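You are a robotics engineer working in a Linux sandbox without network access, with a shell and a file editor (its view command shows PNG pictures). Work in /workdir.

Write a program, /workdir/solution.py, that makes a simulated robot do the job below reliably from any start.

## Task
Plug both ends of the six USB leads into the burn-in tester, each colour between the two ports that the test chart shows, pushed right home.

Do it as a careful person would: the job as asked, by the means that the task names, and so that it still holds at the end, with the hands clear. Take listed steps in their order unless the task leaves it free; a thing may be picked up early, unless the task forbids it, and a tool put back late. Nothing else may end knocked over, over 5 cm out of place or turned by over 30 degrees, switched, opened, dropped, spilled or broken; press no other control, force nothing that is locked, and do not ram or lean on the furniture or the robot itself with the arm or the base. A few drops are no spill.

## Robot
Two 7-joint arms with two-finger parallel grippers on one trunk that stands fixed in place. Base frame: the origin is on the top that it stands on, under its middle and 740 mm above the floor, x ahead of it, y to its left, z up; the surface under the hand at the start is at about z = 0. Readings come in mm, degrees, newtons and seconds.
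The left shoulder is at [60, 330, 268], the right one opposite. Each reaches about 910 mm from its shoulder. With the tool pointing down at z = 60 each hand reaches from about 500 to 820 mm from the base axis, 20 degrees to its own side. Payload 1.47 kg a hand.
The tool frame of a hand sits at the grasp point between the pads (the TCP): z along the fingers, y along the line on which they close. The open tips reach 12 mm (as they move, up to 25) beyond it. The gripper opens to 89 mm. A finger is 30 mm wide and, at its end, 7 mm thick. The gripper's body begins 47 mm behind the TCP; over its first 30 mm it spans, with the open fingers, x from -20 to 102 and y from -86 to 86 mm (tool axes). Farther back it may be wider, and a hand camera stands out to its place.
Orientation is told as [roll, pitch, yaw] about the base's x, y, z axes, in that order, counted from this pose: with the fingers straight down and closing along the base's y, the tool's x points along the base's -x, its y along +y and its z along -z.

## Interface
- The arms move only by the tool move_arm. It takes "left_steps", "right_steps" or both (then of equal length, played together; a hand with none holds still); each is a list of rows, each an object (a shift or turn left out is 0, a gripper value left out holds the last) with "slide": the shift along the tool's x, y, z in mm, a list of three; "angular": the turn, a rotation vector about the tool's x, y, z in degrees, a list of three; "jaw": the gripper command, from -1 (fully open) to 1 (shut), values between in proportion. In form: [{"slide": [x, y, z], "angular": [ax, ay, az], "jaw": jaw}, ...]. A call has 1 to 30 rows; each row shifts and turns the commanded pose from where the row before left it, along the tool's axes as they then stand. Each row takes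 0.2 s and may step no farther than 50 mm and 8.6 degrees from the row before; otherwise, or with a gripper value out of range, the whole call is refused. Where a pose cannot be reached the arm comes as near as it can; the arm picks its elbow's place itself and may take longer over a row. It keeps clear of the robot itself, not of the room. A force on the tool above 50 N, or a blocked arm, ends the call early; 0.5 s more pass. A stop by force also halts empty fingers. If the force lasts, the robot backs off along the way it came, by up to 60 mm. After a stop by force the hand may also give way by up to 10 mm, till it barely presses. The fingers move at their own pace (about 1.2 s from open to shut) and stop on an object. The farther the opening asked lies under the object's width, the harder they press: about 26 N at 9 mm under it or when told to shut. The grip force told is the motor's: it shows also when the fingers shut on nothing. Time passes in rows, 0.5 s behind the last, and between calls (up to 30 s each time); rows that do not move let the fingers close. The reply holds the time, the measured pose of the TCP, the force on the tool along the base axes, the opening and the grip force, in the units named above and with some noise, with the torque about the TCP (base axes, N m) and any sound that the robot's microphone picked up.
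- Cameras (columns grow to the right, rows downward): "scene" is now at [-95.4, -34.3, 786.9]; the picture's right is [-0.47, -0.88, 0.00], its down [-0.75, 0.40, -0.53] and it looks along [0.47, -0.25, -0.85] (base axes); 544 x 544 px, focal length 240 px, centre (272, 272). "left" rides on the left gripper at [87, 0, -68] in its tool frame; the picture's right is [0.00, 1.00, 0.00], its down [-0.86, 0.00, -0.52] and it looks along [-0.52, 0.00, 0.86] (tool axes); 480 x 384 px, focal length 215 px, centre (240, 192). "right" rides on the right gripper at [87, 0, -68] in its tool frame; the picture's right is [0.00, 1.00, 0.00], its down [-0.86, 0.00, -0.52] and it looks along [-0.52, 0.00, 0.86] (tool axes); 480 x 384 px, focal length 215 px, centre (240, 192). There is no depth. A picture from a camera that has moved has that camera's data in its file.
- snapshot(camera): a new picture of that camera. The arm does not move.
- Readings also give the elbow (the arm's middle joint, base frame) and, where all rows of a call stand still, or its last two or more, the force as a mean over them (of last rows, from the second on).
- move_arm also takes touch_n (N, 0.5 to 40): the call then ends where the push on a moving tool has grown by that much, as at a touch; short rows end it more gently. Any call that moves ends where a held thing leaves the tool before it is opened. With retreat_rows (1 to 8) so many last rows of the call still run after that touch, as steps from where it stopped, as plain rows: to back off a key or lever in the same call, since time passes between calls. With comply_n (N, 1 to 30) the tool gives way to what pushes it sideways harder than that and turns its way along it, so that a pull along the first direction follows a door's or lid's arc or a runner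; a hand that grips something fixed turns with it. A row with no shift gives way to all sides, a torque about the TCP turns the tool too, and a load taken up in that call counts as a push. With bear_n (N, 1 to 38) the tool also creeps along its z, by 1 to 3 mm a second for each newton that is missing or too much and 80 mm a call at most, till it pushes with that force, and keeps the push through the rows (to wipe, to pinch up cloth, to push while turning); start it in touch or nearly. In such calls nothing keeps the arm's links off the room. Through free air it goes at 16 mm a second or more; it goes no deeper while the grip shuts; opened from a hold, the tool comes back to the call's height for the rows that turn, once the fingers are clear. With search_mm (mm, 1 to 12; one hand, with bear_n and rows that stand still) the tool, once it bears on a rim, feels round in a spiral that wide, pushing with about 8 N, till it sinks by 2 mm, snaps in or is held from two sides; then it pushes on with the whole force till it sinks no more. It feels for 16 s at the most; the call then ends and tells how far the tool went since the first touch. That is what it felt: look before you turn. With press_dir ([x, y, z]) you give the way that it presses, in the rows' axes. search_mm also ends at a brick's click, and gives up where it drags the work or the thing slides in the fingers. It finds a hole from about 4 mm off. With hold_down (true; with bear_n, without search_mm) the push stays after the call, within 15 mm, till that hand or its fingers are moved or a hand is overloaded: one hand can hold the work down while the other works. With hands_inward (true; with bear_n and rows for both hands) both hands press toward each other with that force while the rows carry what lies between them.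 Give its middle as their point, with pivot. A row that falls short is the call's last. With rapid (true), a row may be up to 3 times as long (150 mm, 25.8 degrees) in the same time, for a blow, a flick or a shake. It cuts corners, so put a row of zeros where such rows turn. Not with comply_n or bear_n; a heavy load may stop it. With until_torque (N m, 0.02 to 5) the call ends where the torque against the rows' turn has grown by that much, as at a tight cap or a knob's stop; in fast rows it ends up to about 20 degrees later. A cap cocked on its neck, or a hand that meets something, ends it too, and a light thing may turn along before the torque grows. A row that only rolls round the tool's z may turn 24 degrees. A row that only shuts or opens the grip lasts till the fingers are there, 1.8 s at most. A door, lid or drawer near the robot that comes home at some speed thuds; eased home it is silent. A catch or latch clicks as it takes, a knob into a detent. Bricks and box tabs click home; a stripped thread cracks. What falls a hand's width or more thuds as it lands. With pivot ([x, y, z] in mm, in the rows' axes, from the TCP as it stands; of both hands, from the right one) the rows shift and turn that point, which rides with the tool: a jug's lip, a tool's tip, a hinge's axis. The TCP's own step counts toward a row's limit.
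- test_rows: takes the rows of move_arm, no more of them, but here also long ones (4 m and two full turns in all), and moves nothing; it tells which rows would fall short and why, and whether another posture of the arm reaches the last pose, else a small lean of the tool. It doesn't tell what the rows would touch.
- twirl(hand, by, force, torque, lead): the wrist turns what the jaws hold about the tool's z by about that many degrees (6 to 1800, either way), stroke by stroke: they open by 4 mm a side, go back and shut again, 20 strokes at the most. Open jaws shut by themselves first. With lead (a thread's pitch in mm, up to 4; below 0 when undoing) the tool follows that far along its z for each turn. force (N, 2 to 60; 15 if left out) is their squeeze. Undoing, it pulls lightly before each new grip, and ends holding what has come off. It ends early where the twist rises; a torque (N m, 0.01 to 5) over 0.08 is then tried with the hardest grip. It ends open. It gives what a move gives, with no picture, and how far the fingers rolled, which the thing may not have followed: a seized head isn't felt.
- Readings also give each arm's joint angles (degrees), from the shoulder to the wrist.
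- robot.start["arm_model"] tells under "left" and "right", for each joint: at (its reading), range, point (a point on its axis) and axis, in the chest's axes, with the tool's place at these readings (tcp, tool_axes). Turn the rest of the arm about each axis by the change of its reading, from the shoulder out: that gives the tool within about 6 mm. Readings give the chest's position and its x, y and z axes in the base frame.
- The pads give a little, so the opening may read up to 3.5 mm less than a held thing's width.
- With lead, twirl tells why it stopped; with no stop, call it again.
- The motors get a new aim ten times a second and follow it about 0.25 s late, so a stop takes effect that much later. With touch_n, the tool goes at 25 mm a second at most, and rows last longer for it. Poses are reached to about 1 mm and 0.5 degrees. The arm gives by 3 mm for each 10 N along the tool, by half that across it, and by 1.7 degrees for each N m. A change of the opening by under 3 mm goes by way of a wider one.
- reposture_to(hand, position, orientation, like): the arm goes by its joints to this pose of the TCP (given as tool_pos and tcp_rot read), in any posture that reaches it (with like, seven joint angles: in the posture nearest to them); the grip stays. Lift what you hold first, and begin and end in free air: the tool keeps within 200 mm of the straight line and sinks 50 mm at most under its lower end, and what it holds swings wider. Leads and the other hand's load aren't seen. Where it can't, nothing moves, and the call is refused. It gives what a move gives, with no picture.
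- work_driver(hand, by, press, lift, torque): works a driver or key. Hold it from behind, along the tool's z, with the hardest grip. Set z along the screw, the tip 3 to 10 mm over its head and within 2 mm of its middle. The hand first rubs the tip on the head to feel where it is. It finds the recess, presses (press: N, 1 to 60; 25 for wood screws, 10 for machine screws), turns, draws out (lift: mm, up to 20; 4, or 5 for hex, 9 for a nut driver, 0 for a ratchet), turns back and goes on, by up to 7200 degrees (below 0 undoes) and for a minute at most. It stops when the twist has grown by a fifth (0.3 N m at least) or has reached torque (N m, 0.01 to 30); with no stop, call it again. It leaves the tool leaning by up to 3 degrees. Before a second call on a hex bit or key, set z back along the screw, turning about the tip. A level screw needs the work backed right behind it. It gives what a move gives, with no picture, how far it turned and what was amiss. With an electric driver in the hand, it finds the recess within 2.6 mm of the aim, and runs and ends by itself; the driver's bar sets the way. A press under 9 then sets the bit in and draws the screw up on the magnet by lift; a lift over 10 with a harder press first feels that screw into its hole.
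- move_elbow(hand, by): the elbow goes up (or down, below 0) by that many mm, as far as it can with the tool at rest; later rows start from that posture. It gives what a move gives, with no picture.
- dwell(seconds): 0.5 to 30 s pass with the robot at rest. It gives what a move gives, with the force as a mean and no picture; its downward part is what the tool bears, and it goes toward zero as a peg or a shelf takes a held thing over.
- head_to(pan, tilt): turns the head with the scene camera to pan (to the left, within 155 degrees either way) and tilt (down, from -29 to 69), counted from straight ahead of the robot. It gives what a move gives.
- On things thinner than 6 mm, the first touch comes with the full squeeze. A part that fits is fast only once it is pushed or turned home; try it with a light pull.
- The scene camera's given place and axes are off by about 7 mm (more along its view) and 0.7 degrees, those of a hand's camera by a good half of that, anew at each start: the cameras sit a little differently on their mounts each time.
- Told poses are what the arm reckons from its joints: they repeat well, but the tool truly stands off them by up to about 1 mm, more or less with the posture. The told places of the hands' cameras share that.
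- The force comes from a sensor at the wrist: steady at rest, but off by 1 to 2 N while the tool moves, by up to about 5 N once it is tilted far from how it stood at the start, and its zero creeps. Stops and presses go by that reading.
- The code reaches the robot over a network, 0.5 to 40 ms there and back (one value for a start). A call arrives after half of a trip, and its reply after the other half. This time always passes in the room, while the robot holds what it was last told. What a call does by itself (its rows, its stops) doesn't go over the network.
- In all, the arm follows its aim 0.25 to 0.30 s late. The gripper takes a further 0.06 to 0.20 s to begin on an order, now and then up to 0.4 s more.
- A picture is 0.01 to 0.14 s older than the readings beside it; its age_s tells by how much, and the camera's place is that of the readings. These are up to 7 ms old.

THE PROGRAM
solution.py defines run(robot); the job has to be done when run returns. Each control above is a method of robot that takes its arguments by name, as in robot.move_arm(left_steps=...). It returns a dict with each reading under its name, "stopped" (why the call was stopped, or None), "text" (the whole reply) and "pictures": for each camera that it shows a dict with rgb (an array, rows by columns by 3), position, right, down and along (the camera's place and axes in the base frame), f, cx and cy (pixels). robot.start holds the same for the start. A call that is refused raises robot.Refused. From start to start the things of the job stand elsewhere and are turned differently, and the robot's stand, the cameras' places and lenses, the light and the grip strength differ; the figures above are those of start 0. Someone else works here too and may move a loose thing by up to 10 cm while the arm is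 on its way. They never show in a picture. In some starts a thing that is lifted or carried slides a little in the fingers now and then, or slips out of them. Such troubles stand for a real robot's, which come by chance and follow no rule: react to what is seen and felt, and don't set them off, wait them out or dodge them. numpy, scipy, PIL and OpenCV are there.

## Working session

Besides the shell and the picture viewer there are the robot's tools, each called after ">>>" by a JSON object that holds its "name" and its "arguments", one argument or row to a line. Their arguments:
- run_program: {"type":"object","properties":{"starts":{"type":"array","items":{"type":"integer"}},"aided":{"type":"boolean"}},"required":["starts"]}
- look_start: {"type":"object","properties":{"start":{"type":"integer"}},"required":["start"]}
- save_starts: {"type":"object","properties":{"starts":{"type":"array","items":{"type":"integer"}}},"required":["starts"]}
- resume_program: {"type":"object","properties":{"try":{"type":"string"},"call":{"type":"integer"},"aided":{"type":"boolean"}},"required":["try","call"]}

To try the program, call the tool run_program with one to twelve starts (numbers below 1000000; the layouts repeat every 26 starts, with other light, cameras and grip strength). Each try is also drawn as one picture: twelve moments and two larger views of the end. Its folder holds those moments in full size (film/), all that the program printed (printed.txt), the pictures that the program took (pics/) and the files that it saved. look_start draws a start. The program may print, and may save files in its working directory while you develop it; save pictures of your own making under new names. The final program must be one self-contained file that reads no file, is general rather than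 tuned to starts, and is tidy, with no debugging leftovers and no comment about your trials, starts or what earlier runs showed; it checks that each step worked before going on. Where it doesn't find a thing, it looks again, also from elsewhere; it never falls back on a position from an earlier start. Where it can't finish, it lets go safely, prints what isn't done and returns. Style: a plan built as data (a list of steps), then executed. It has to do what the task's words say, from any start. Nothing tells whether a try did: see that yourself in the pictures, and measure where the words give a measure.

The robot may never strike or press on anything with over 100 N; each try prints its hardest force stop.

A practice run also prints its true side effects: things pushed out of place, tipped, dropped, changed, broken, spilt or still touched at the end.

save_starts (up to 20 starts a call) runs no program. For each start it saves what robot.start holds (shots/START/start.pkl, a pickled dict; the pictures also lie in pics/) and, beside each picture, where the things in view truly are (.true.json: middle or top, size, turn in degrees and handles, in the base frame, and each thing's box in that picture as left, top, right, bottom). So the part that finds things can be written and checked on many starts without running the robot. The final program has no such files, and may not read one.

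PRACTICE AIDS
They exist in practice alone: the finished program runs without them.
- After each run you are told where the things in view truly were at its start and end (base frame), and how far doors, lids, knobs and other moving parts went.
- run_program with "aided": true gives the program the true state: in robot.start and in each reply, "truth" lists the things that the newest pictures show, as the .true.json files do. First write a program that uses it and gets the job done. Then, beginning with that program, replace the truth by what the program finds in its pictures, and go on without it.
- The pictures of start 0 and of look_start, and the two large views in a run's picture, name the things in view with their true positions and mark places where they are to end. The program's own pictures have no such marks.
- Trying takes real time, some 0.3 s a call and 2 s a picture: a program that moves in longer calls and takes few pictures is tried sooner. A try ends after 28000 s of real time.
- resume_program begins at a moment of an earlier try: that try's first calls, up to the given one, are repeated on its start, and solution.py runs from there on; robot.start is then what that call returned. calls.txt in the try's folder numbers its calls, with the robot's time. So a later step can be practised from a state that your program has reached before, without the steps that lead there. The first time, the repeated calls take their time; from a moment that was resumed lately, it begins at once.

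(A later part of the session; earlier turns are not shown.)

```bash
cd /workdir && ls && cat build.sh && cat src/p1_base.py
```

```text
an.py
build.sh
dev.py
exp.py
kin.py
lib.py
mont.py
pics
runs
shots
show.py
solution.py
src
start0
t_tester.py
tmp
truth.py
#!/bin/bash
# build.sh [extra files]: concatenates src parts
cd /workdir; cat src/p*.py > lib.py; cat src/p*.py "$@" > solution.py
"""Plugs the six USB leads into the burn-in tester as the test chart shows.

The right arm does the work. Lengths are in mm, in the base frame unless said otherwise.
"""
from dataclasses import dataclass, field

import cv2
import numpy as np
from scipy import ndimage, sparse
from scipy.optimize import least_squares, linear_sum_assignment
from scipy.sparse.csgraph import dijkstra
from scipy.spatial.transform import Rotation

cv2.setNumThreads(1)

X, Y, Z = np.eye(3)
COLOURS = ("red", "yellow", "green", "blue", "white", "black")


@dataclass(frozen=True)
class Kind:
    """One of a lead's two plugs, and the row of ports that takes it."""
    name: str
    body: tuple    # length, width, thickness of the moulding
    shell: tuple   # the same of the metal end
    row: float     # the row's place across the tester
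    labels: str


WIDE = Kind("wide", (23.0, 16.0, 8.4), (12.0, 12.0, 4.5), 24.0, "123456")
SLIM = Kind("slim", (21.0, 12.0, 7.0), (8.0, 8.4, 2.6), -24.0, "ABCDEF")
CABLE_LENGTH = 240.0
CABLE_RADIUS = 2.0
TESTER_SIZE = np.array([240.0, 120.0, 50.0])
PORT_COLUMNS = np.arange(6) * 38.0 - 95.0
CHART_SIZE = (420.0, 300.0)
CHART_LEAN = np.radians(30.0)
FINGER_REACH = 25.7        # of the nearly shut fingers, beyond the TCP
FINGER_HALF_WIDTH = 15.0
CAMERA_PLACE = np.array([86.3, 0.0, -66.4])    # in the tool frame


class Trouble(Exception):
    """A step did not work out; the text says why."""


# ---------------------------------------------------------------- geometry

def unit(v):
    v = np.asarray(v, float)
    return v / np.maximum(np.linalg.norm(v, axis=-1, keepdims=True), 1e-9)


def norm(v):
    return np.linalg.norm(v, axis=-1)


def turn(axis, degrees):
    return Rotation.from_rotvec(np.asarray(axis) * np.radians(degrees)).as_matrix()


def rotvec(matrix):
    return Rotation.from_matrix(matrix).as_rotvec()


def heading(v):
    return float(np.degrees(np.arctan2(v[1], v[0])))


def toward(degrees):
    return np.array([np.cos(np.radians(degrees)), np.sin(np.radians(degrees)), 0.0])


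def wrap(degrees):
    return (degrees + 180.0) % 360.0 - 180.0


def box_distance(points, low, high):
    """Signed distance from points to an axis-aligned box."""
    d = np.maximum(np.asarray(low) - points, points - np.asarray(high))
    return norm(np.maximum(d, 0)) + np.minimum(d.max(-1), 0)


class Pose:
    """A frame: its origin p and its axes, the columns of R."""

    def __init__(self, p=(0, 0, 0), R=np.eye(3)):
        self.p, self.R = np.array(p, float), np.array(R, float)

    def __matmul__(self, other):
        return Pose(self.out(other.p), self.R @ other.R)

    def out(self, points):
        return np.asarray(points, float) @ self.R.T + self.p

    def into(self, points):
        return (np.asarray(points, float) - self.p) @ self.R

    def inverse(self):
        return Pose(-self.p @ self.R, self.R.T)

    def shifted(self, by):
        return Pose(self.p + by, self.R)

    def nudged(self, six):
        """Shifted (mm) and turned (degrees) along its own axes."""
        return self @ Pose(six[:3], Rotation.from_rotvec(np.radians(six[3:])).as_matrix())

    def gap(self, other):
        """Distance (mm) and angle (degrees) to another pose."""
        return float(norm(other.p - self.p)), float(np.degrees(norm(rotvec(self.R.T @ other.R))))

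    def steps_to(self, other, mm, degrees):
        """Evenly spaced poses on the straight way to another pose, ending with it."""
        far, angle = self.gap(other)
        parts = np.linspace(0, 1, max(1, int(np.ceil(max(far / mm, angle / degrees)))) + 1)[1:]
        turns = Rotation.from_rotvec(np.outer(parts, rotvec(self.R.T @ other.R))).as_matrix()
        return [Pose(self.p + k * (other.p - self.p), self.R @ t) for k, t in zip(parts, turns)]


def subdivide(start, waypoints, mm, degrees):
    poses = [start]
    for pose in waypoints:
        poses += poses[-1].steps_to(pose, mm, degrees)
    return poses[1:]


def hand_axes(facing, lean=0.0):
    """Tool axes with the camera's side, and the tips by `lean` degrees, toward the heading `facing`."""
    return turn(Z, facing) @ turn(Y, -lean) @ np.diag([1.0, -1.0, -1.0])


class View:
    """A picture with the pose of its camera (x right, y down, z along the sight)."""

    def __init__(self, picture, shift=np.zeros(3), mount=np.zeros(6)):
        self.rgb = np.asarray(picture["rgb"], np.float32)
        self.f, self.centre = picture["f"], np.array([picture["cx"], picture["cy"]]) - 0.5
        axes = np.column_stack([picture["right"], picture["down"], picture["along"]])
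        self.told = Pose(picture["position"] + shift, Rotation.from_matrix(axes).as_matrix())
        self.pose = self.told.nudged(mount)
        self.free = np.ones(self.rgb.shape[:2], np.float32)    # 0 where the hand hides the scene

    def project(self, points):
        local = self.pose.into(points)
        return self.centre + self.f * local[..., :2] / np.maximum(local[..., 2:], 1.0)

    def ray(self, pixels):
        flat = (np.asarray(pixels, float) - self.centre) / self.f
        return unit(np.concatenate([flat, np.ones_like(flat[..., :1])], -1) @ self.pose.R.T)

    def at_height(self, pixels, z):
        ray = self.ray(pixels)
        return self.pose.p + ray * (z - self.pose.p[2]) / np.minimum(ray[..., 2:], -1e-3)

    def sample(self, points, image=None):
        """The picture's (or a like-sized image's) values at a 2-D array of points."""
        pixels = np.clip(self.project(points), -99, 9999).astype(np.float32)
        return cv2.remap(self.rgb if image is None else image, pixels, None, cv2.INTER_LINEAR)

    def shows(self, points):
        return self.sample(points, self.free) > 0.99


def grid(xs, ys, z=0.0):
    """Points laid out as an image: columns along xs, rows along ys."""
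    x, y = np.meshgrid(xs, ys)
    return np.dstack([x, y, np.full_like(x, z, dtype=float)])
```

```bash
cd /workdir && cat src/p2_kin.py src/p3_arm.py src/p4_tester.py
```

```text
# ---------------------------------------------------------------- the arm's shape and the room

# Balls that cover the arm: link, the joint they are measured from, offset with all joints at zero, radius.
ARM_BALLS = (
    (1, 1, (0, -10, 0), 52), (1, 1, (0, 35, 0), 52), (2, 1, (0, 85, 0), 52), (2, 1, (0, 85, 70), 48),
    (2, 1, (0, 55, 140), 52), (2, 1, (0, 0, 180), 52), (3, 1, (15, 0, 240), 50), (3, 3, (0, 15, 0), 50),
    (3, 3, (0, -35, 0), 50), (4, 3, (0, -88, 0), 48), (4, 3, (-35, -88, 60), 45), (4, 3, (-70, -70, 120), 52),
    (4, 3, (-77, -10, 140), 52), (5, 3, (-77, 0, 200), 46), (5, 5, (0, -35, -75), 50), (5, 5, (0, -55, 0), 42),
    (6, 5, (0, 0, 0), 44), (6, 5, (-76, 0, -20), 44), (6, 5, (-76, 0, 40), 42), (6, 5, (-76, 0, 90), 42))
SHOULDER_BALLS, WRIST_BALLS = slice(0, 7), slice(14, None)
FINGER_BALLS = 12


def hand_balls(opening):
    """Rows of centre (tool frame), radius and wanted margin of balls that cover the hand; the fingers come last."""
    half = opening / 2
    balls = [(0, 0, -112, 40, 4), (60, 0, -100, 12, 4)]
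    for s in (-1, 1):
        balls += [(0, s * 20, -68, 23, 4), (0, s * (38 + 0.7 * half), -57, 19, 4), (0, s * (36 + 0.7 * half), -82, 20, 4),
                  (87, s * 8, -62, 17, 5), (87, s * 8, -76, 17, 5), (6, s * (half + 13), -32, 13, 2), (-6, s * (half + 13), -32, 13, 2)]
    for s in (-1, 1):
        for t in (-1, 1):
            balls += [(t * 12, s * (half + 3.5), 22.5, 4, 1), (t * 9, s * (half + 7), 4, 8, 1), (t * 9, s * (half + 7), -13, 8, 1)]
    return np.array(balls, float)


@dataclass
class Room:
    """What the arm has to keep clear of, as far as it has been seen."""
    wall_y: float            # the wall on the right
    clutter_y: float         # where the neighbouring workplace begins, on the left
    floor: float = 0.0       # nothing goes lower
    chart: Pose = None       # x along its foot, y up its face
    tester: Pose = None      # middle of its top, x along the rows, y toward the numbers
    plugged: list = field(default_factory=list)    # places of the filled ports on the tester

    def distance(self, points, loops):
        """From points to the nearest thing that stands on the bench or beside it."""
        x, y, z = np.moveaxis(points, -1, 0)
        found = [y - self.wall_y,
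                 box_distance(points, (100, self.clutter_y + 8, -50), (900, 2000, 85)),
                 box_distance(points, (-400, self.clutter_y + 170, -50), (900, 2000, 900))]
        if self.chart is not None:
            local = self.chart.into(points)
            found.append(box_distance(local, (-CHART_SIZE[0] / 2, -99, -130), (CHART_SIZE[0] / 2, CHART_SIZE[1] + 5, 0)))
            found.append(box_distance(local, (-900, -99, -130), (self.chart.p[1] - self.clutter_y - 50, CHART_SIZE[1] + 5, 15)))
            found.append(self.chart.p[0] + 215 - x)
        if self.tester is not None:
            local = self.tester.into(points)
            found.append(box_distance(local, TESTER_SIZE * (-0.5, -0.5, -2), TESTER_SIZE * (0.5, 0.5, 0)))
            found += [box_distance(local, (u - 8, v - 4, -9), (u + 8, v + 4, 27)) for u, v in self.plugged]
            if loops and self.plugged:
                columns = [u for u, _ in self.plugged]
                found.append(box_distance(local, (min(columns) - 25, -50, -9), (max(columns) + 25, 50, 135)))
        return np.minimum.reduce(found)


class Kinematics:
    """The right arm's model. Postures are rows of seven angles in radians."""

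    def __init__(self, start):
        model, chest = start["arm_model"]["right"], np.array(start["chest position"])
        self.limits = np.radians(model["range"]).T
        self._set(np.array(model["point"]) + chest, unit(model["axis"]), np.array(model["tcp"]) + chest,
                  Rotation.from_matrix(np.array(model["tool_axes"]).T).as_matrix())
        p, R, points, axes, _ = self.forward(-np.radians([model["at"]]))
        self._set(points[0], axes[0], p[0], R[0])
        self.base = self.points[0] * (1, 1, 0)
        self.random = np.random.default_rng(0)

    def _set(self, points, axes, tcp, tool_axes):
        self.points, self.axes, self.tcp, self.tool_axes = points, axes, tcp, tool_axes
        self.skews = [np.cross(np.eye(3), a) for a in axes]

    def forward(self, q):
        """The tool's place and axes, the joints' points and axes, and each link's motion."""
        R, t = np.tile(np.eye(3), (len(q), 1, 1)), np.zeros((len(q), 3))
        sin, versin = np.sin(q)[..., None, None], 1 - np.cos(q)[..., None, None]
        points, axes, links = [], [], []
        for i, K in enumerate(self.skews):
            points.append(R @ self.points[i] + t)
            axes.append(R @ self.axes[i])
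            R = R @ (np.eye(3) + sin[:, i] * K + versin[:, i] * (K @ K))
            t = points[-1] - R @ self.points[i]
            links.append((R, t))
        return R @ self.tcp + t, R @ self.tool_axes, np.stack(points, 1), np.stack(axes, 1), links

    def pose(self, q):
        p, R = self.forward(q[None])[:2]
        return Pose(p[0], R[0])

    def solve(self, q, pose, rounds):
        """Moves postures to a pose by the least joint motion, as the arm does; also gives how far each stays off."""
        for k in range(rounds + 1):
            p, R, points, axes, _ = self.forward(q)
            error = np.hstack([(pose.p - p) / 300, rotvec(pose.R @ R.transpose(0, 2, 1))])
            if k == rounds:
                return q, norm(error) * 300
            Jt = np.concatenate([np.cross(axes, p[:, None] - points) / 300, axes], 2)
            step = (Jt @ np.linalg.solve(Jt.transpose(0, 2, 1) @ Jt + 2e-4 * np.eye(6), error[..., None]))[..., 0]
            q = np.clip(q + step / np.maximum(1, norm(step) / 0.7)[:, None], *self.limits)

    def postures(self, pose, near, count=60):
        """Different postures that reach a pose, elbow up."""
        seeds = self.random.uniform(np.radians([-130, -70, -130, 60, -170, -70, -170]),
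                                    np.radians([130, 70, 130, 170, 170, 120, 170]), (count, 7))
        seeds[0] = near
        seeds[1:8] = near + self.random.normal(0, 0.4, (7, 7))
        q, miss = self.solve(np.clip(seeds, *self.limits), pose, 22)
        return q[miss < 0.5]

    def clearance(self, q, room, opening, loops=False):
        """How much room each posture has left beyond the wanted margins (below 0: too little)."""
        p, R, _, _, links = self.forward(q)
        hand = hand_balls(opening)
        arm = [links[link - 1][0] @ (self.points[joint] + offset) + links[link - 1][1] for link, joint, offset, _ in ARM_BALLS]
        centres = np.concatenate([np.stack(arm, 1), hand[:, :3] @ R.transpose(0, 2, 1) + p[:, None]], 1)
        radii = np.r_[[ball[3] for ball in ARM_BALLS], hand[:, 3]]
        padded = radii + np.r_[[0] * 4, [14] * (len(ARM_BALLS) - 7), [6] * 3, hand[:, 4]]
        outer, outer_radii = centres[:, WRIST_BALLS], radii[WRIST_BALLS]
        column = np.dstack([outer[..., :2] - self.base[:2], np.maximum(outer[..., 2] - self.points[0][2], 0)])
        among = norm(outer[:, :, None] - centres[:, None, SHOULDER_BALLS]) - radii[SHOULDER_BALLS]
        above = centres[..., 2] - room.floor - padded
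        found = [room.distance(centres, loops) - padded,
                 above - 25 if loops else above[:, :-FINGER_BALLS],
                 norm(column) - outer_radii - 64,
                 among.min(2) - outer_radii - 10,
                 box_distance(centres, (-110, -25, 0), (-25, 25, 900)) - padded - 10,
                 box_distance(centres, (-60, -45, 0), (45, 45, 130)) - padded - 5]
        return np.minimum.reduce([d.min(1) for d in found])

    def slack(self, q):
        """Degrees to the nearest joint limit."""
        return np.degrees(np.minimum(q - self.limits[0], self.limits[1] - q).min(-1))

    def follow(self, q, start, waypoints, room, opening, loops=False):
        """Plays a way from each of some postures. Gives the last postures and a grade: below 0 it fails."""
        trail, grade = [q], np.full(len(q), 30.0)
        for pose in subdivide(start, waypoints, 30, 8):
            q, miss = self.solve(q, pose, 2)
            jump = np.degrees(np.abs(q - trail[-1]).max(1))
            grade = np.minimum.reduce([grade, 30 - 15 * miss, 38 - jump, self.slack(q) - 4])
            trail.append(q)
            if grade.max() < 0:
                return q, grade
        alive = grade >= 0
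        trail = np.stack(trail[1:])[:, alive]
        clear = self.clearance(trail.reshape(-1, 7), room, opening, loops).reshape(trail.shape[:2]).min(0)
        grade[alive] = np.where(clear < 0, clear, 0.7 * grade[alive] + 0.3 * np.minimum(clear, 30))
        return q, grade

    def best_posture(self, way, near, room, opening, loops=False):
        """The posture in which to begin a way, and its grade; None if there is none."""
        q = self.postures(way[0], near)
        if len(q):
            q = q[self.clearance(q, room, opening, loops) >= 0]
        if not len(q):
            return None
        grade = self.follow(q, way[0], way, room, opening, loops)[1]
        best = np.argmax(np.where(grade >= 0, np.minimum(grade, 18) - 2.5 * norm(q - near), -np.inf))
        return (q[best], grade[best]) if grade[best] >= 0 else None

    def route(self, start, goal, room, opening):
        """Postures that lead from one posture to another through free air, or None."""
        least = min(0.0, self.clearance(np.array([start, goal]), room, opening, True).min()) - 0.5

        def free(a, b):
            line = np.linspace(a, b, 2 + int(np.abs(b - a).max() / 0.06))
            return self.clearance(line, room, opening, True).min() >= least and \
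                (least > -2 or self.clearance(line, room, opening).min() >= -4)

        if free(start, goal):
            return [goal]
        trees = [[[start]], [[goal]]]
        for k in range(500):
            grown, other = trees[k % 2], trees[1 - k % 2]
            aim = start + self.random.random() * (goal - start) + self.random.normal(0, 0.25 + k / 400, 7)
            aim = np.clip(aim, self.limits[0] + 0.1, self.limits[1] - 0.1)
            branch = min(grown, key=lambda path: norm(path[-1] - aim))
            aim = branch[-1] + (aim - branch[-1]) * min(1, self.random.uniform(0.3, 2) / norm(aim - branch[-1]))
            if not free(branch[-1], aim):
                continue
            grown.append(branch + [aim])
            facing = min(other, key=lambda path: norm(path[-1] - aim))
            if free(aim, facing[-1]):
                path = grown[-1] + facing[::-1]
                path, short = path[::-1] if k % 2 else path, []
                while len(path) > 1:
                    path = path[next(i for i in range(len(path) - 1, 0, -1) if i == 1 or free(path[0], path[i])):]
                    short.append(path[0])
                return short
        return None


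# ---------------------------------------------------------------- moving the arm

TOOL_AT_ZERO = np.diag([-1.0, 1.0, -1.0])


def read_pose(reply, side):
    return Pose(reply[side + "_tool_pos"], Rotation.from_euler("xyz", reply[side + "_tcp_rot"], degrees=True).as_matrix() @ TOOL_AT_ZERO)


def rows_along(start, poses):
    return [{"slide": a.into(b.p).tolist(), "angular": np.degrees(rotvec(a.R.T @ b.R)).tolist()}
            for a, b in zip([start] + poses, poses)]


class Arm:
    """The right arm with its gripper and camera."""

    def __init__(self, robot, room):
        self.robot, self.room, self.reply = robot, room, robot.start
        self.model = Kinematics(robot.start)
        self.aim = self.pose    # the commanded pose
        self.camera_shift = self.pose.out(CAMERA_PLACE) - robot.start["pictures"]["right"]["position"]
        self.mount = np.zeros(6)    # how the camera sits off its told pose
        self.heard = []

    @property
    def pose(self):
        return read_pose(self.reply, "right")

    @property
    def posture(self):
        return np.radians(self.reply["right_joint angles"])

    @property
    def opening(self):
        return self.reply["right_width"]

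    @property
    def force(self):
        return np.array(self.reply.get("right_mean force", self.reply["right_wrist_force"]))

    def _note(self, reply):
        self.reply = reply
        if reply.get("heard"):
            self.heard.append(str(reply["heard"]))
        return reply["stopped"]

    def move(self, *waypoints, mm=35.0, degrees=8.0, touch=None, settle=0):
        """Goes straight through the waypoints at so many mm and degrees a row. Tells whether a touch ended it."""
        poses = subdivide(self.aim, waypoints, mm, degrees) + [waypoints[-1]] * settle
        options = {} if touch is None else {"touch_n": touch}
        for i in range(0, len(poses), 30):
            part = poses[i:i + 30]
            stopped = self._note(self.robot.move_arm(right_steps=rows_along(self.aim, part), **options))
            if stopped and "as much as was asked" in stopped:
                here = self.pose
                self.aim = min([self.aim] + subdivide(self.aim, part, 0.25, 0.25), key=lambda pose: np.hypot(*pose.gap(here)))
                return True
            self.aim = part[-1]
            far, angle = self.aim.gap(self.pose)
            if stopped or far > 6 + 0.4 * norm(self.force) or angle > 5:
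                self.aim = self.pose
                raise Trouble(f"the arm fell short of its way ({stopped or 'out of reach'})")
        return False

    def shift(self, by, **options):
        return self.move(self.aim.shifted(by), **options)

    def press(self, direction, newtons, rows=6, **options):
        """Bears in a direction with a force; the commanded pose is then unknown until `relax`."""
        return self._note(self.robot.move_arm(right_steps=[{}] * rows, bear_n=newtons,
                                              press_dir=(direction @ self.pose.R).tolist(), **options))

    def grip(self, opening):
        self._note(self.robot.move_arm(right_steps=[{"jaw": float(np.clip(1 - opening / 44.5, -1, 1))}]))
        return self.opening

    def rest(self, seconds=0.5):
        self._note(self.robot.dwell(seconds=seconds))

    def can_move(self, *waypoints, loops=False):
        return self.model.follow(self.posture[None], self.aim, waypoints, self.room, self.opening, loops)[1][0] >= 0

    def take_posture(self, goal):
        """Goes to a posture by the joints, round the things of the room."""
        route = self.model.route(self.posture, goal, self.room, self.opening)
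        if route is None:
            raise Trouble("no free way for the arm")
        for corner in route:
            start = self.posture
            for q in np.linspace(start, corner, 2 + int(np.abs(corner - start)[:6].max() / 0.8))[1:]:
                pose = self.model.pose(q)
                angles = Rotation.from_matrix(pose.R @ TOOL_AT_ZERO).as_euler("xyz", degrees=True)
                try:
                    stopped = self._note(self.robot.reposture_to(hand="right", position=pose.p.tolist(),
                                                                 orientation=angles.tolist(), like=np.degrees(q).tolist()))
                except self.robot.Refused as refusal:
                    raise Trouble(f"the arm cannot change its posture ({refusal})")
                self.aim = self.pose if stopped else pose
                if stopped:
                    raise Trouble(f"the arm was stopped ({stopped})")

    def go(self, pose, then=(), loops=True):
        """Goes to a pose in free air, in a posture from which it can go on through the poses `then`."""
        q, grade = self.model.follow(self.posture[None], self.aim, [pose], self.room, self.opening, loops)
        if grade[0] >= 0 and then:
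            grade = self.model.follow(q, pose, then, self.room, self.opening)[1] - 8
        if grade[0] < 0:
            found = self.model.best_posture([pose, *then], self.posture, self.room, self.opening, loops and not then)
            if found is None:
                raise Trouble("the arm cannot get there")
            self.take_posture(found[0])
        self.move(pose, mm=48, settle=2)

    def look(self):
        view = View(self.robot.snapshot(camera="right")["pictures"]["right"], self.camera_shift, self.mount)
        half = self.opening / 2
        for s in (-1, 1):
            for near, far, low, high, x in ((-1.5, 9, 5, 28, 17), (-1.5, 16, -25, 12, 17), (-1.5, 22, -45, -17, 21), (10, 75, -55, -26, 18)):
                corners = [(a, s * (half + b), c) for a in (-x, x) for b in (near, far) for c in (low, high)]
                cv2.fillConvexPoly(view.free, cv2.convexHull(view.project(self.pose.out(corners)).astype(np.int32)), 0)
        view.free[335:] = 0
        return view


# ---------------------------------------------------------------- seeing the tester, the chart and the bench

# The strokes of the tester's labels, about each label's middle.
GLYPHS = {
    "1": ([(-4.5, 4.8), (0.3, 7.3), (0.3, -7)], [(-4.2, -7.1), (4.8, -7.1)]),
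    "2": ([(-4.2, 4.7), (-2.7, 7), (0, 7.6), (3, 6.8), (4, 4.2), (2.7, 1.2), (-3, -3.5), (-4.7, -7), (4.7, -7)],),
    "3": ([(-4.2, 5), (-2.5, 7.2), (0, 7.6), (3, 6.8), (3.8, 4.2), (2.5, 1.5), (-0.8, 0.4), (2.8, -0.7), (4.2, -3.5),
           (3, -6.5), (0, -7.3), (-3, -6.6), (-4.5, -4.3)],),
    "4": ([(2.5, -7), (2.5, 7.3), (1.6, 7.3), (-5.3, -3.5), (5.5, -3.5)],),
    "5": ([(4, 7.4), (-3.6, 7.4), (-4.1, 0.8), (0.5, 1.8), (3.5, 0.5), (4.5, -2.5), (3.3, -6.2), (0, -7.3), (-3, -6.6), (-4.3, -4.6)],),
    "6": ([(3.8, 5.5), (2.5, 7.2), (0, 7.6), (-3, 6), (-4.3, 1), (-4, -4), (-2.3, -6.7), (0, -7.3), (3, -6.2), (4.2, -2.8),
           (3.2, 0.5), (0.3, 1.6), (-3.8, -0.8)],),
    "A": ([(-5.8, -7), (-0.1, 7.3), (1.2, 7.3), (6.8, -7)], [(-3.5, -2.7), (4.5, -2.7)]),
    "B": ([(-5.2, 0.3), (3, 0.3), (5.3, 2), (5.7, 4.5), (4.5, 6.7), (2, 7.5), (-5.2, 7.5), (-5.2, -7.1), (3, -7.1), (5.7, -6),
           (6.6, -3.4), (5.6, -0.8), (3, 0.3)],),
    "C": ([(6.3, 4.8), (4.2, 7), (0.7, 7.7), (-3, 6.7), (-5.5, 3.8), (-6.2, 0), (-5.5, -3.6), (-3, -6.4), (0.7, -7.3),
           (4.3, -6.5), (6.6, -4)],),
    "D": ([(-5.5, 7.4), (-5.5, -7.1), (0.5, -7.1), (3.8, -6), (5.9, -3.3), (6.5, 0.2), (5.9, 3.6), (3.8, 6.3), (0.5, 7.4), (-5.5, 7.4)],),
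    "E": ([(5.5, 7.4), (-5, 7.4), (-5, -7.1), (6, -7.1)], [(-5, 0.3), (4.8, 0.3)]),
    "F": ([(5.2, 7.4), (-4.5, 7.4), (-4.5, -7)], [(-4.5, -0.6), (4.9, -0.6)]),
}
LABEL_ROW = 45.0


def face_grid(scale, margin=0.0):
    """Points of the tester's top, `scale` to the mm."""
    half = TESTER_SIZE[:2] / 2 + margin
    return grid(np.arange(-half[0], half[0] + 1e-6, 1 / scale), np.arange(-half[1], half[1] + 1e-6, 1 / scale))


def draw_face(scale, blur):
    """The ink on the tester's top, on `face_grid(scale)`."""
    fine = 8
    ink = np.zeros((int(TESTER_SIZE[1]) * fine + 1, int(TESTER_SIZE[0]) * fine + 1), np.uint8)

    def pixels(points):
        return np.round((np.array(points) + TESTER_SIZE[:2] / 2) * fine).astype(np.int32)

    for kind in (WIDE, SLIM):
        half = np.array(kind.shell[1:]) / 2 + 0.6
        for u, label in zip(PORT_COLUMNS, kind.labels):
            strokes = [pixels(np.array(stroke) + (u, np.sign(kind.row) * LABEL_ROW)) for stroke in GLYPHS[label]]
            cv2.polylines(ink, strokes, False, 255, int(3.1 * fine))
            cv2.rectangle(ink, pixels((u, kind.row) - half).tolist(), pixels((u, kind.row) + half).tolist(), 255, -1)
    every = int(round(fine / scale))
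    return np.ascontiguousarray(cv2.GaussianBlur(ink.astype(np.float32) / 255, (0, 0), blur * fine)[::every, ::every])


COARSE_FACE, FINE_FACE = draw_face(0.5, 2.0), draw_face(2, 0.6)


def inkiness(rgb, size):
    """0 on a plain ground and toward 1 on dark marks narrower than `size` pixels."""
    light = rgb.max(2)
    ground = cv2.morphologyEx(cv2.blur(light, (3, 3)), cv2.MORPH_CLOSE, np.ones((size, size), np.uint8))
    return np.clip(1 - (light + 8) / (ground + 8), 0, 1)


def peak(scores):
    """The best score and its column and row, to a fraction of a pixel."""
    _, best, _, (c, r) = cv2.minMaxLoc(scores)
    place = np.array([c, r], float)
    if 0 < c < scores.shape[1] - 1 and 0 < r < scores.shape[0] - 1:
        for axis, (a, b) in enumerate(((scores[r, c - 1], scores[r, c + 1]), (scores[r - 1, c], scores[r + 1, c]))):
            place[axis] += 0.5 * (b - a) / max(2 * best - a - b, 1e-6)
    return best, place


def search_tester(view, centre, reach, headings):
    """The tester's rough pose within reach of a place, and how well it matches (0 to 1)."""
    span = np.arange(-reach - 130, reach + 130.1, 2.0)
    points = grid(span + centre[0], span + centre[1], TESTER_SIZE[2])
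    ink = cv2.GaussianBlur(inkiness(view.sample(points), 7) * cv2.erode(view.sample(points, view.free), np.ones((5, 5))), (0, 0), 0.8)
    middle, found = (len(span) - 1) / 2, []
    for angle in headings:
        turned = cv2.warpAffine(ink, cv2.getRotationMatrix2D((middle, middle), float(angle), 1), ink.shape)
        turned[::7, ::7] += 0.05    # keeps blank stretches from matching by chance
        score, place = peak(cv2.matchTemplate(turned, COARSE_FACE, cv2.TM_CCOEFF_NORMED))
        offset = turn(Z, angle) @ np.r_[(place - middle) * 2 + TESTER_SIZE[:2] / 2, 0]
        found.append((Pose(offset + (centre[0], centre[1], TESTER_SIZE[2]), turn(Z, angle)), score))
    return max(found, key=lambda pair: pair[1])


def match_marks(view, tester, reach):
    """Labels and ports found within reach of where they should be: their places on the tester and their pixels."""
    scale, margin = 2, 12
    points = tester.out(face_grid(scale, margin))
    ink, shown = inkiness(view.sample(points), 19), view.shows(points)
    places, pixels = [], []
    for u in PORT_COLUMNS:
        for v, half_u, half_v in ((LABEL_ROW, 11, 11), (-LABEL_ROW, 11, 11), (WIDE.row, 10, 6), (SLIM.row, 9, 5)):
            c, r = int((u - half_u + 120) * scale), int((v - half_v + 60) * scale)
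            w, h, spare = 2 * half_u * scale + 1, 2 * half_v * scale + 1, reach * scale
            c1, r1 = c + margin * scale, r + margin * scale
            if not shown[r1:r1 + h, c1:c1 + w].all():
                continue
            window = ink[r1 - spare:r1 + h + spare, c1 - spare:c1 + w + spare]
            score, place = peak(cv2.matchTemplate(window, FINE_FACE[r:r + h, c:c + w], cv2.TM_CCOEFF_NORMED))
            if score > (0.78 if half_v > 10 else 0.88) and np.abs(place - spare).max() < spare and window.max() > 0.3:
                places.append((u, v, 0.0))
                pixels.append(view.project(tester.out(np.r_[(u, v) + (place - spare) / scale, 0])))
    return np.reshape(places, (-1, 3)), np.reshape(pixels, (-1, 2))


def fit_tester(views, tester, mount=None):
    """Refines the tester's pose on its marks, and the camera's mount with it if one is given.

    Gives the pose, the mount and the number of marks that agree.
    """
    free_mount, agree = mount is not None, 0
    for reach in (8, 3):
        marks = [match_marks(view, tester, reach) for view in views]
        if sum(len(places) for places, _ in marks) < 4:
            return tester, mount, 0

        def misses(x):
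            pose = tester.nudged(x[:6])
            if free_mount:
                for view in views:
                    view.pose = view.told.nudged(x[6:])
            return np.concatenate([view.project(pose.out(places)) - pixels for view, (places, pixels) in zip(views, marks)])

        def residuals(x):
            pose = tester.nudged(x[:6])
            upright = np.r_[(pose.p[2] - TESTER_SIZE[2] - 0.3) / 0.8, pose.R[:2, 2] / 0.006]
            return np.r_[misses(x).ravel() / 0.3, upright, x[6:] / np.repeat([4.0, 0.5], 3)[:len(x) - 6]]

        x = least_squares(residuals, np.r_[np.zeros(6), mount if free_mount else []], loss="soft_l1", f_scale=1.5).x
        agree = int((norm(misses(x)) < 1.2).sum())
        tester, mount = tester.nudged(x[:6]), x[6:] if free_mount else None
    return tester, mount, agree
```

```bash
cd /workdir && ls runs shots/0 shots/0/pics runs/009_start1 && cat truth.py an.py show.py mont.py && cat dev.py && cat shots/0/pics/*scene*.true.json | head -c 3000
```

```text
runs:
003_start2
004_start2
005_start2
006_start2
007_start2
008_start0
009_start1
009_start3
009_start4
009_start6
009_start8
009_start9

runs/009_start1:
calls.txt
film
film.png
log.pkl
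pics
printed.txt
solution.py

shots/0:
pics
start.pkl

shots/0/pics:
000_left.json
000_left.png
000_left.true.json
000_right.json
000_right.png
000_right.true.json
000_scene.json
000_scene.png
000_scene.true.json
import json,glob,pickle
def truth(s):
    d={}
    for f in glob.glob(f'shots/{s}/pics/*.true.json'):
        for t in json.load(open(f))['things']: d[t['name']]=t
    return d
import numpy as np, pickle, cv2
from dev import *
def proj(p,X):
    d=np.asarray(X,float)-p['position']; z=d@p['along']
    return np.stack([p['cx']+p['f']*(d@p['right'])/z,p['cy']+p['f']*(d@p['down'])/z],-1)
def ray(p,uv):
    uv=np.asarray(uv,float)
    return p['along']+((uv[...,0]-p['cx'])/p['f'])[...,None]*p['right']+((uv[...,1]-p['cy'])/p['f'])[...,None]*p['down']
def onz(p,uv,z):
    r=ray(p,uv); return p['position']+r*((z-p['position'][2])/r[...,2])[...,None]
def rect(p,o,a,b,W,H,res):
    i,j=np.meshgrid((np.arange(int(W*res))+.5)/res-W/2,(np.arange(int(H*res))+.5)/res-H/2)
    X=np.asarray(o,float)+i[...,None]*np.asarray(a)+j[...,None]*np.asarray(b)
    uv=(proj(p,X)-.5).astype(np.float32)
    return cv2.remap(p['rgb'],uv[...,0],uv[...,1],cv2.INTER_CUBIC)
def save(f,im): cv2.imwrite(f,np.ascontiguousarray(im[...,::-1]) if im.ndim==3 else im)
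import sys,pickle,cv2,numpy as np,glob
run=sorted(glob.glob('runs/%s*'%sys.argv[1]))[-1]
L=pickle.load(open(run+'/log.pkl','rb'))
cols=int(sys.argv[2]);s=float(sys.argv[3]); idx=[int(a) for a in sys.argv[4:]] or range(len(L))
ims=[]
for k in idx:
    d=L[k];p=d['pictures'][d['cam']];im=p['rgb'][...,::-1].copy()
    if d['cam']=='left' and p['down'][2]>0: im=im[::-1,::-1].copy()
    im=cv2.resize(im,(int(480*s),int(384*s)),interpolation=cv2.INTER_CUBIC)
    cv2.putText(im,f"{k} {d['tag']}",(3,14),0,.5,(0,255,255),1); ims.append(im)
while len(ims)%cols: ims.append(ims[0]*0)
cv2.imwrite('tmp/a.png',np.vstack([np.hstack(ims[i:i+cols]) for i in range(0,len(ims),cols)]))
import sys,cv2,numpy as np
def mont(files,out,cols=3,s=1.0):
    ims=[cv2.imread(f) for f in files]
    ims=[cv2.resize(i,None,fx=s,fy=s,interpolation=cv2.INTER_CUBIC) for i in ims]
    h=max(i.shape[0] for i in ims);w=max(i.shape[1] for i in ims)
    rows=(len(ims)+cols-1)//cols
    M=np.zeros((rows*h,cols*w,3),np.uint8)
    for k,i in enumerate(ims):
        M[k//cols*h:k//cols*h+i.shape[0],k%cols*w:k%cols*w+i.shape[1]]=i
        cv2.putText(M,'/'.join(files[k].split('/')[-3:]),(k%cols*w+3,k//cols*h+14),0,0.45,(0,255,255),1)
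    cv2.imwrite(out,M)
if __name__=='__main__':
    mont(sys.argv[4:],sys.argv[1],int(sys.argv[2]),float(sys.argv[3]))
import numpy as np, pickle, time
from scipy.spatial.transform import Rotation as Rot
R0=np.diag([-1.,1,-1])
def rpy2R(a): return Rot.from_euler('xyz',a,degrees=True).as_matrix()@R0
def R2rpy(R): return Rot.from_matrix(R@R0).as_euler('xyz',degrees=True)
def ori(yaw,pitch,roll=0): return rpy2R([roll,pitch,yaw])
class Bot:
    def __init__(s,robot):
        s.r=robot; s.last=robot.start; s.n=0; s.log=[]; s.cmd={h:s.pose(h) for h in('left','right')}; s.quiet=False
    def pose(s,h): return np.array(s.last[h+'_tool_pos'],float),rpy2R(s.last[h+'_tcp_rot'])
    def rows(s,h,wps,step=40,turn=8,jaw=None):
        p,R=s.cmd[h]; rows=[]
        for q,Q in wps:
            q=np.array(q,float); rv=Rot.from_matrix(R.T@Q).as_rotvec()
            n=max(1,int(np.ceil(max(np.linalg.norm(q-p)/step,np.degrees(np.linalg.norm(rv))/turn))))
            d=(q-p)/n
            for i in range(n):
                row={'slide':(R.T@d).tolist(),'angular':np.degrees(rv/n).tolist()}
                if jaw is not None: row['jaw']=jaw
                rows.append(row); R=R@Rot.from_rotvec(rv/n).as_matrix()
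            p=q
        return rows
    def path(s,h,wps,step=40,turn=8,jaw=None,**kw):
        rows=s.rows(h,wps,step,turn,jaw); p0=s.cmd[h][0]
        for i in range(0,len(rows),30):
            t=time.time()
            s.last=s.r.move_arm(**{h+'_steps':rows[i:i+30]},**kw)
            s.show(h,'mv %.1fs'%(time.time()-t))
            if s.last['stopped']: break
        s.cmd[h]=s.pose(h) if s.last['stopped'] else (np.array(wps[-1][0],float),wps[-1][1])
        if s.last['stopped'] and "row's line" in s.last['stopped']:
            d=np.array(wps[-1][0])-p0; d/=np.linalg.norm(d)
            s.cmd[h]=(p0+d*((s.pose(h)[0]-p0)@d),wps[-1][1])
        return s.last
    def go(s,h,p,R,**kw): return s.path(h,[(p,R)],**kw)
    def raw(s,h,rows,**kw):
        t=time.time()
        s.last=s.r.move_arm(**{h+'_steps':rows},**kw); s.show(h,'raw %.1fs'%(time.time()-t)); return s.last
    def jaw(s,h,mm): return s.raw(h,[{'jaw':float(np.clip(1-2*mm/89,-1,1))}])
    def show(s,h,tag=''):
        l=s.last
        if s.quiet: return
        print(tag,'t',l['time_s'],h[0],l[h+'_tool_pos'],l[h+'_tcp_rot'],'F',l[h+'_wrist_force'],'w',l[h+'_width'],l[h+'_gripper_force'],'q',[round(a) for a in l[h+'_joint angles']],(l['stopped'] or '')[:90])
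    def snap(s,c,tag=''):
        t=time.time()
        r=s.r.snapshot(camera=c); 
        d=dict(s.last); d.update(r); d['tag']=tag; d['cam']=c
        s.log.append(d); pickle.dump(s.log,open('log.pkl','wb'))
        print('snap',len(s.log)-1,end=' ')
        return r
    def camat(s,h,c,R,**kw):
        return s.go(h,np.array(c)-R@np.array([87,0,-68.]),R,**kw)
def tr(r,*keys):
    for t in r.get('truth',[]):
        if any(key in t['name'] for key in keys) and 'lead' not in t['name']: print('   T',t['name'],t['centre'],t.get('yaw'),t.get('tilt'),t.get('foot_top_z'))
def extra(r): print({k:v for k,v in r.items() if not k.startswith(('left','right','chest','head','text','truth','pictures'))})
def bot(robot):
    b=Bot.__new__(Bot); b.r=robot; b.last=robot.dwell(seconds=.5); b.log=[]; b.cmd={h:b.pose(h) for h in('left','right')}; b.quiet=False; return b
{"time_s": 0.0, "things": [{"name": "red usb lead", "centre": [333.0, -276.0, 2.0], "corners": [[215.0, -273.0, 4.0], [451.0, -279.0, 4.0], [451.0, -279.0, 4.0], [215.0, -273.0, 4.0]], "top_z": 4.0}, {"name": "red wide plug", "centre": [476.0, -279.0, 4.0], "size": [16.0, 8.0, 35.0], "yaw": -91.0, "tilt": 90, "foot_top_z": [0.0, 9.0], "box": [255, 241, 262, 250]}, {"name": "red slim plug", "centre": [194.0, -273.0, 4.0], "size": [12.0, 7.0, 29.0], "yaw": -91.0, "tilt": 90, "foot_top_z": [0.0, 7.0], "box": [287, 295, 294, 304]}, {"name": "yellow usb lead", "centre": [441.0, -594.0, 2.0], "corners": [[327.0, -627.0, 4.0], [327.0, -627.0, 4.0], [554.0, -561.0, 4.0], [554.0, -561.0, 4.0]], "top_z": 4.0}, {"name": "yellow wide plug", "centre": [577.0, -555.0, 4.0], "size": [16.0, 8.0, 35.0], "yaw": -74.0, "tilt": 90, "foot_top_z": [0.0, 9.0]}, {"name": "yellow slim plug", "centre": [307.0, -633.0, 4.0], "size": [12.0, 7.0, 29.0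], "yaw": -74.0, "tilt": 90, "foot_top_z": [0.0, 7.0]}, {"name": "green usb lead", "centre": [303.0, -37.0, 2.0], "corners": [[196.0, 14.0, 4.0], [409.0, -89.0, 4.0], [409.0, -89.0, 4.0], [196.0, 14.0, 4.0]], "top_z": 4.0, "box": [215, 276, 222, 336]}, {"name": "green wide plug", "centre": [431.0, -99.0, 4.0], "size": [16.0, 8.0, 35.0], "yaw": -116.0, "tilt": 90, "foot_top_z": [0.0, 9.0], "box": [219, 266, 224, 276]}, {"name": "green slim plug", "centre": [177.0, 23.0, 4.0], "size": [12.0, 7.0, 29.0], "yaw": -116.0, "tilt": 90, "foot_top_z": [0.0, 7.0], "box": [213, 336, 217, 348]}, {"name": "blue usb lead", "centre": [309.0, -528.0, 2.0], "corners": [[199.0, -568.0, 4.0], [199.0, -568.0, 4.0], [420.0, -487.0, 4.0], [420.0, -487.0, 4.0]], "top_z": 4.0}, {"name": "blue wide plug", "centre": [443.0, -478.0, 4.0], "size": [16.0, 8.0, 35.0], "yaw": -70.0, "tilt": 90, "foot_top_z": [0.0, 9.0]}, {"name": "white usb lead", "centre": [319.0, -139.0, 2.0], "corners": [[203.0, -121.0, 4.0], [436.0, -158.0, 4.0], [436.0, -158.0, 4.0], [203.0, -121.0, 4.0]], "top_z": 4.0, "box": [235, 265, 252, 316]}, {"name": "white wide plug", "centre": [460.0, -161.0, 4.0], "size": [16.0, 8.0, 35.0], "yaw": -99.0, "tilt": 90, "foot_top_z": [0.0, 9.0], "box": [231, 254, 236, 264]}, {"name": "white slim plug", "centre": [182.0, -117.0, 4.0], "size": [12.0, 7.0, 29.0], "yaw": -99.0, "tilt": 90, "foot_top_z": [0.0, 7.0], "box": [251, 316, 256, 327]}, {"name": "black usb lead", "centre": [308.0, -385.0, 2.0], "corners": [[197.0, -424.0, 4.0], [197.0, -424.0, 4.0], [420.0, -347.0, 4.0], [420.0, -347.0, 4.0]], "top_z": 4.0}, {"name": "black wide plug", "centre": [443.0, -339.0, 5.0], "size": [16.0, 8.0, 35.0], "yaw": -71.0, "tilt": 93, "foot_top_z": [0.0, 10.0]}]}
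```

View /workdir/start0/pics/000_scene.png

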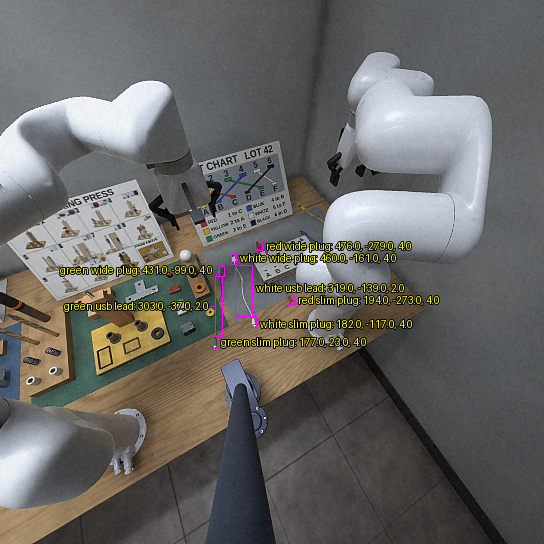

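```bash
cd /workdir && python3 show.py 009_start3 3 1.2 0 1 2 3 4 5 6 7 8 && cat exp.py && ls tmp
```

```text
def run(robot):
    b=Bot(robot); h='right'; b.quiet=True
    p=robot.start['pictures']['scene']; c=p['position']-p['along']*p['position'][2]/p['along'][2]
    b.go('left',[380,250,420],ori(0,0))
    p0=b.cmd[h][0]; az=np.arctan2(p0[1]+330,p0[0]-60)
    b.path(h,[([p0[0],p0[1],350],ori(0,0)),([60+330*np.cos(az/2),-330+330*np.sin(az/2),350],ori(90,0)),([390,-330,350],ori(180,0))],jaw=.6)
    cx,cy=c[0],c[1]-40
    for pos,yaw,pitch in [((440,cy,450),180,15),((400,cy,430),180,-15),((cx+120,cy+170,330),180,15),((cx+40,cy+170,300),180,-10),((cx+120,cy-150,330),180,15),((cx+40,cy-150,300),180,-10),((cx+80,cy,250),180,10),((cx+30,cy+80,250),270,10),((cx+30,cy-80,250),90,10)]:
        r=b.camat(h,pos,ori(yaw,pitch))
        if r['stopped']: b.quiet=False; b.show(h); b.quiet=True
        b.last=robot.dwell(seconds=.5); b.snap(h)
    b.snap('scene')
a.png
b.png
```

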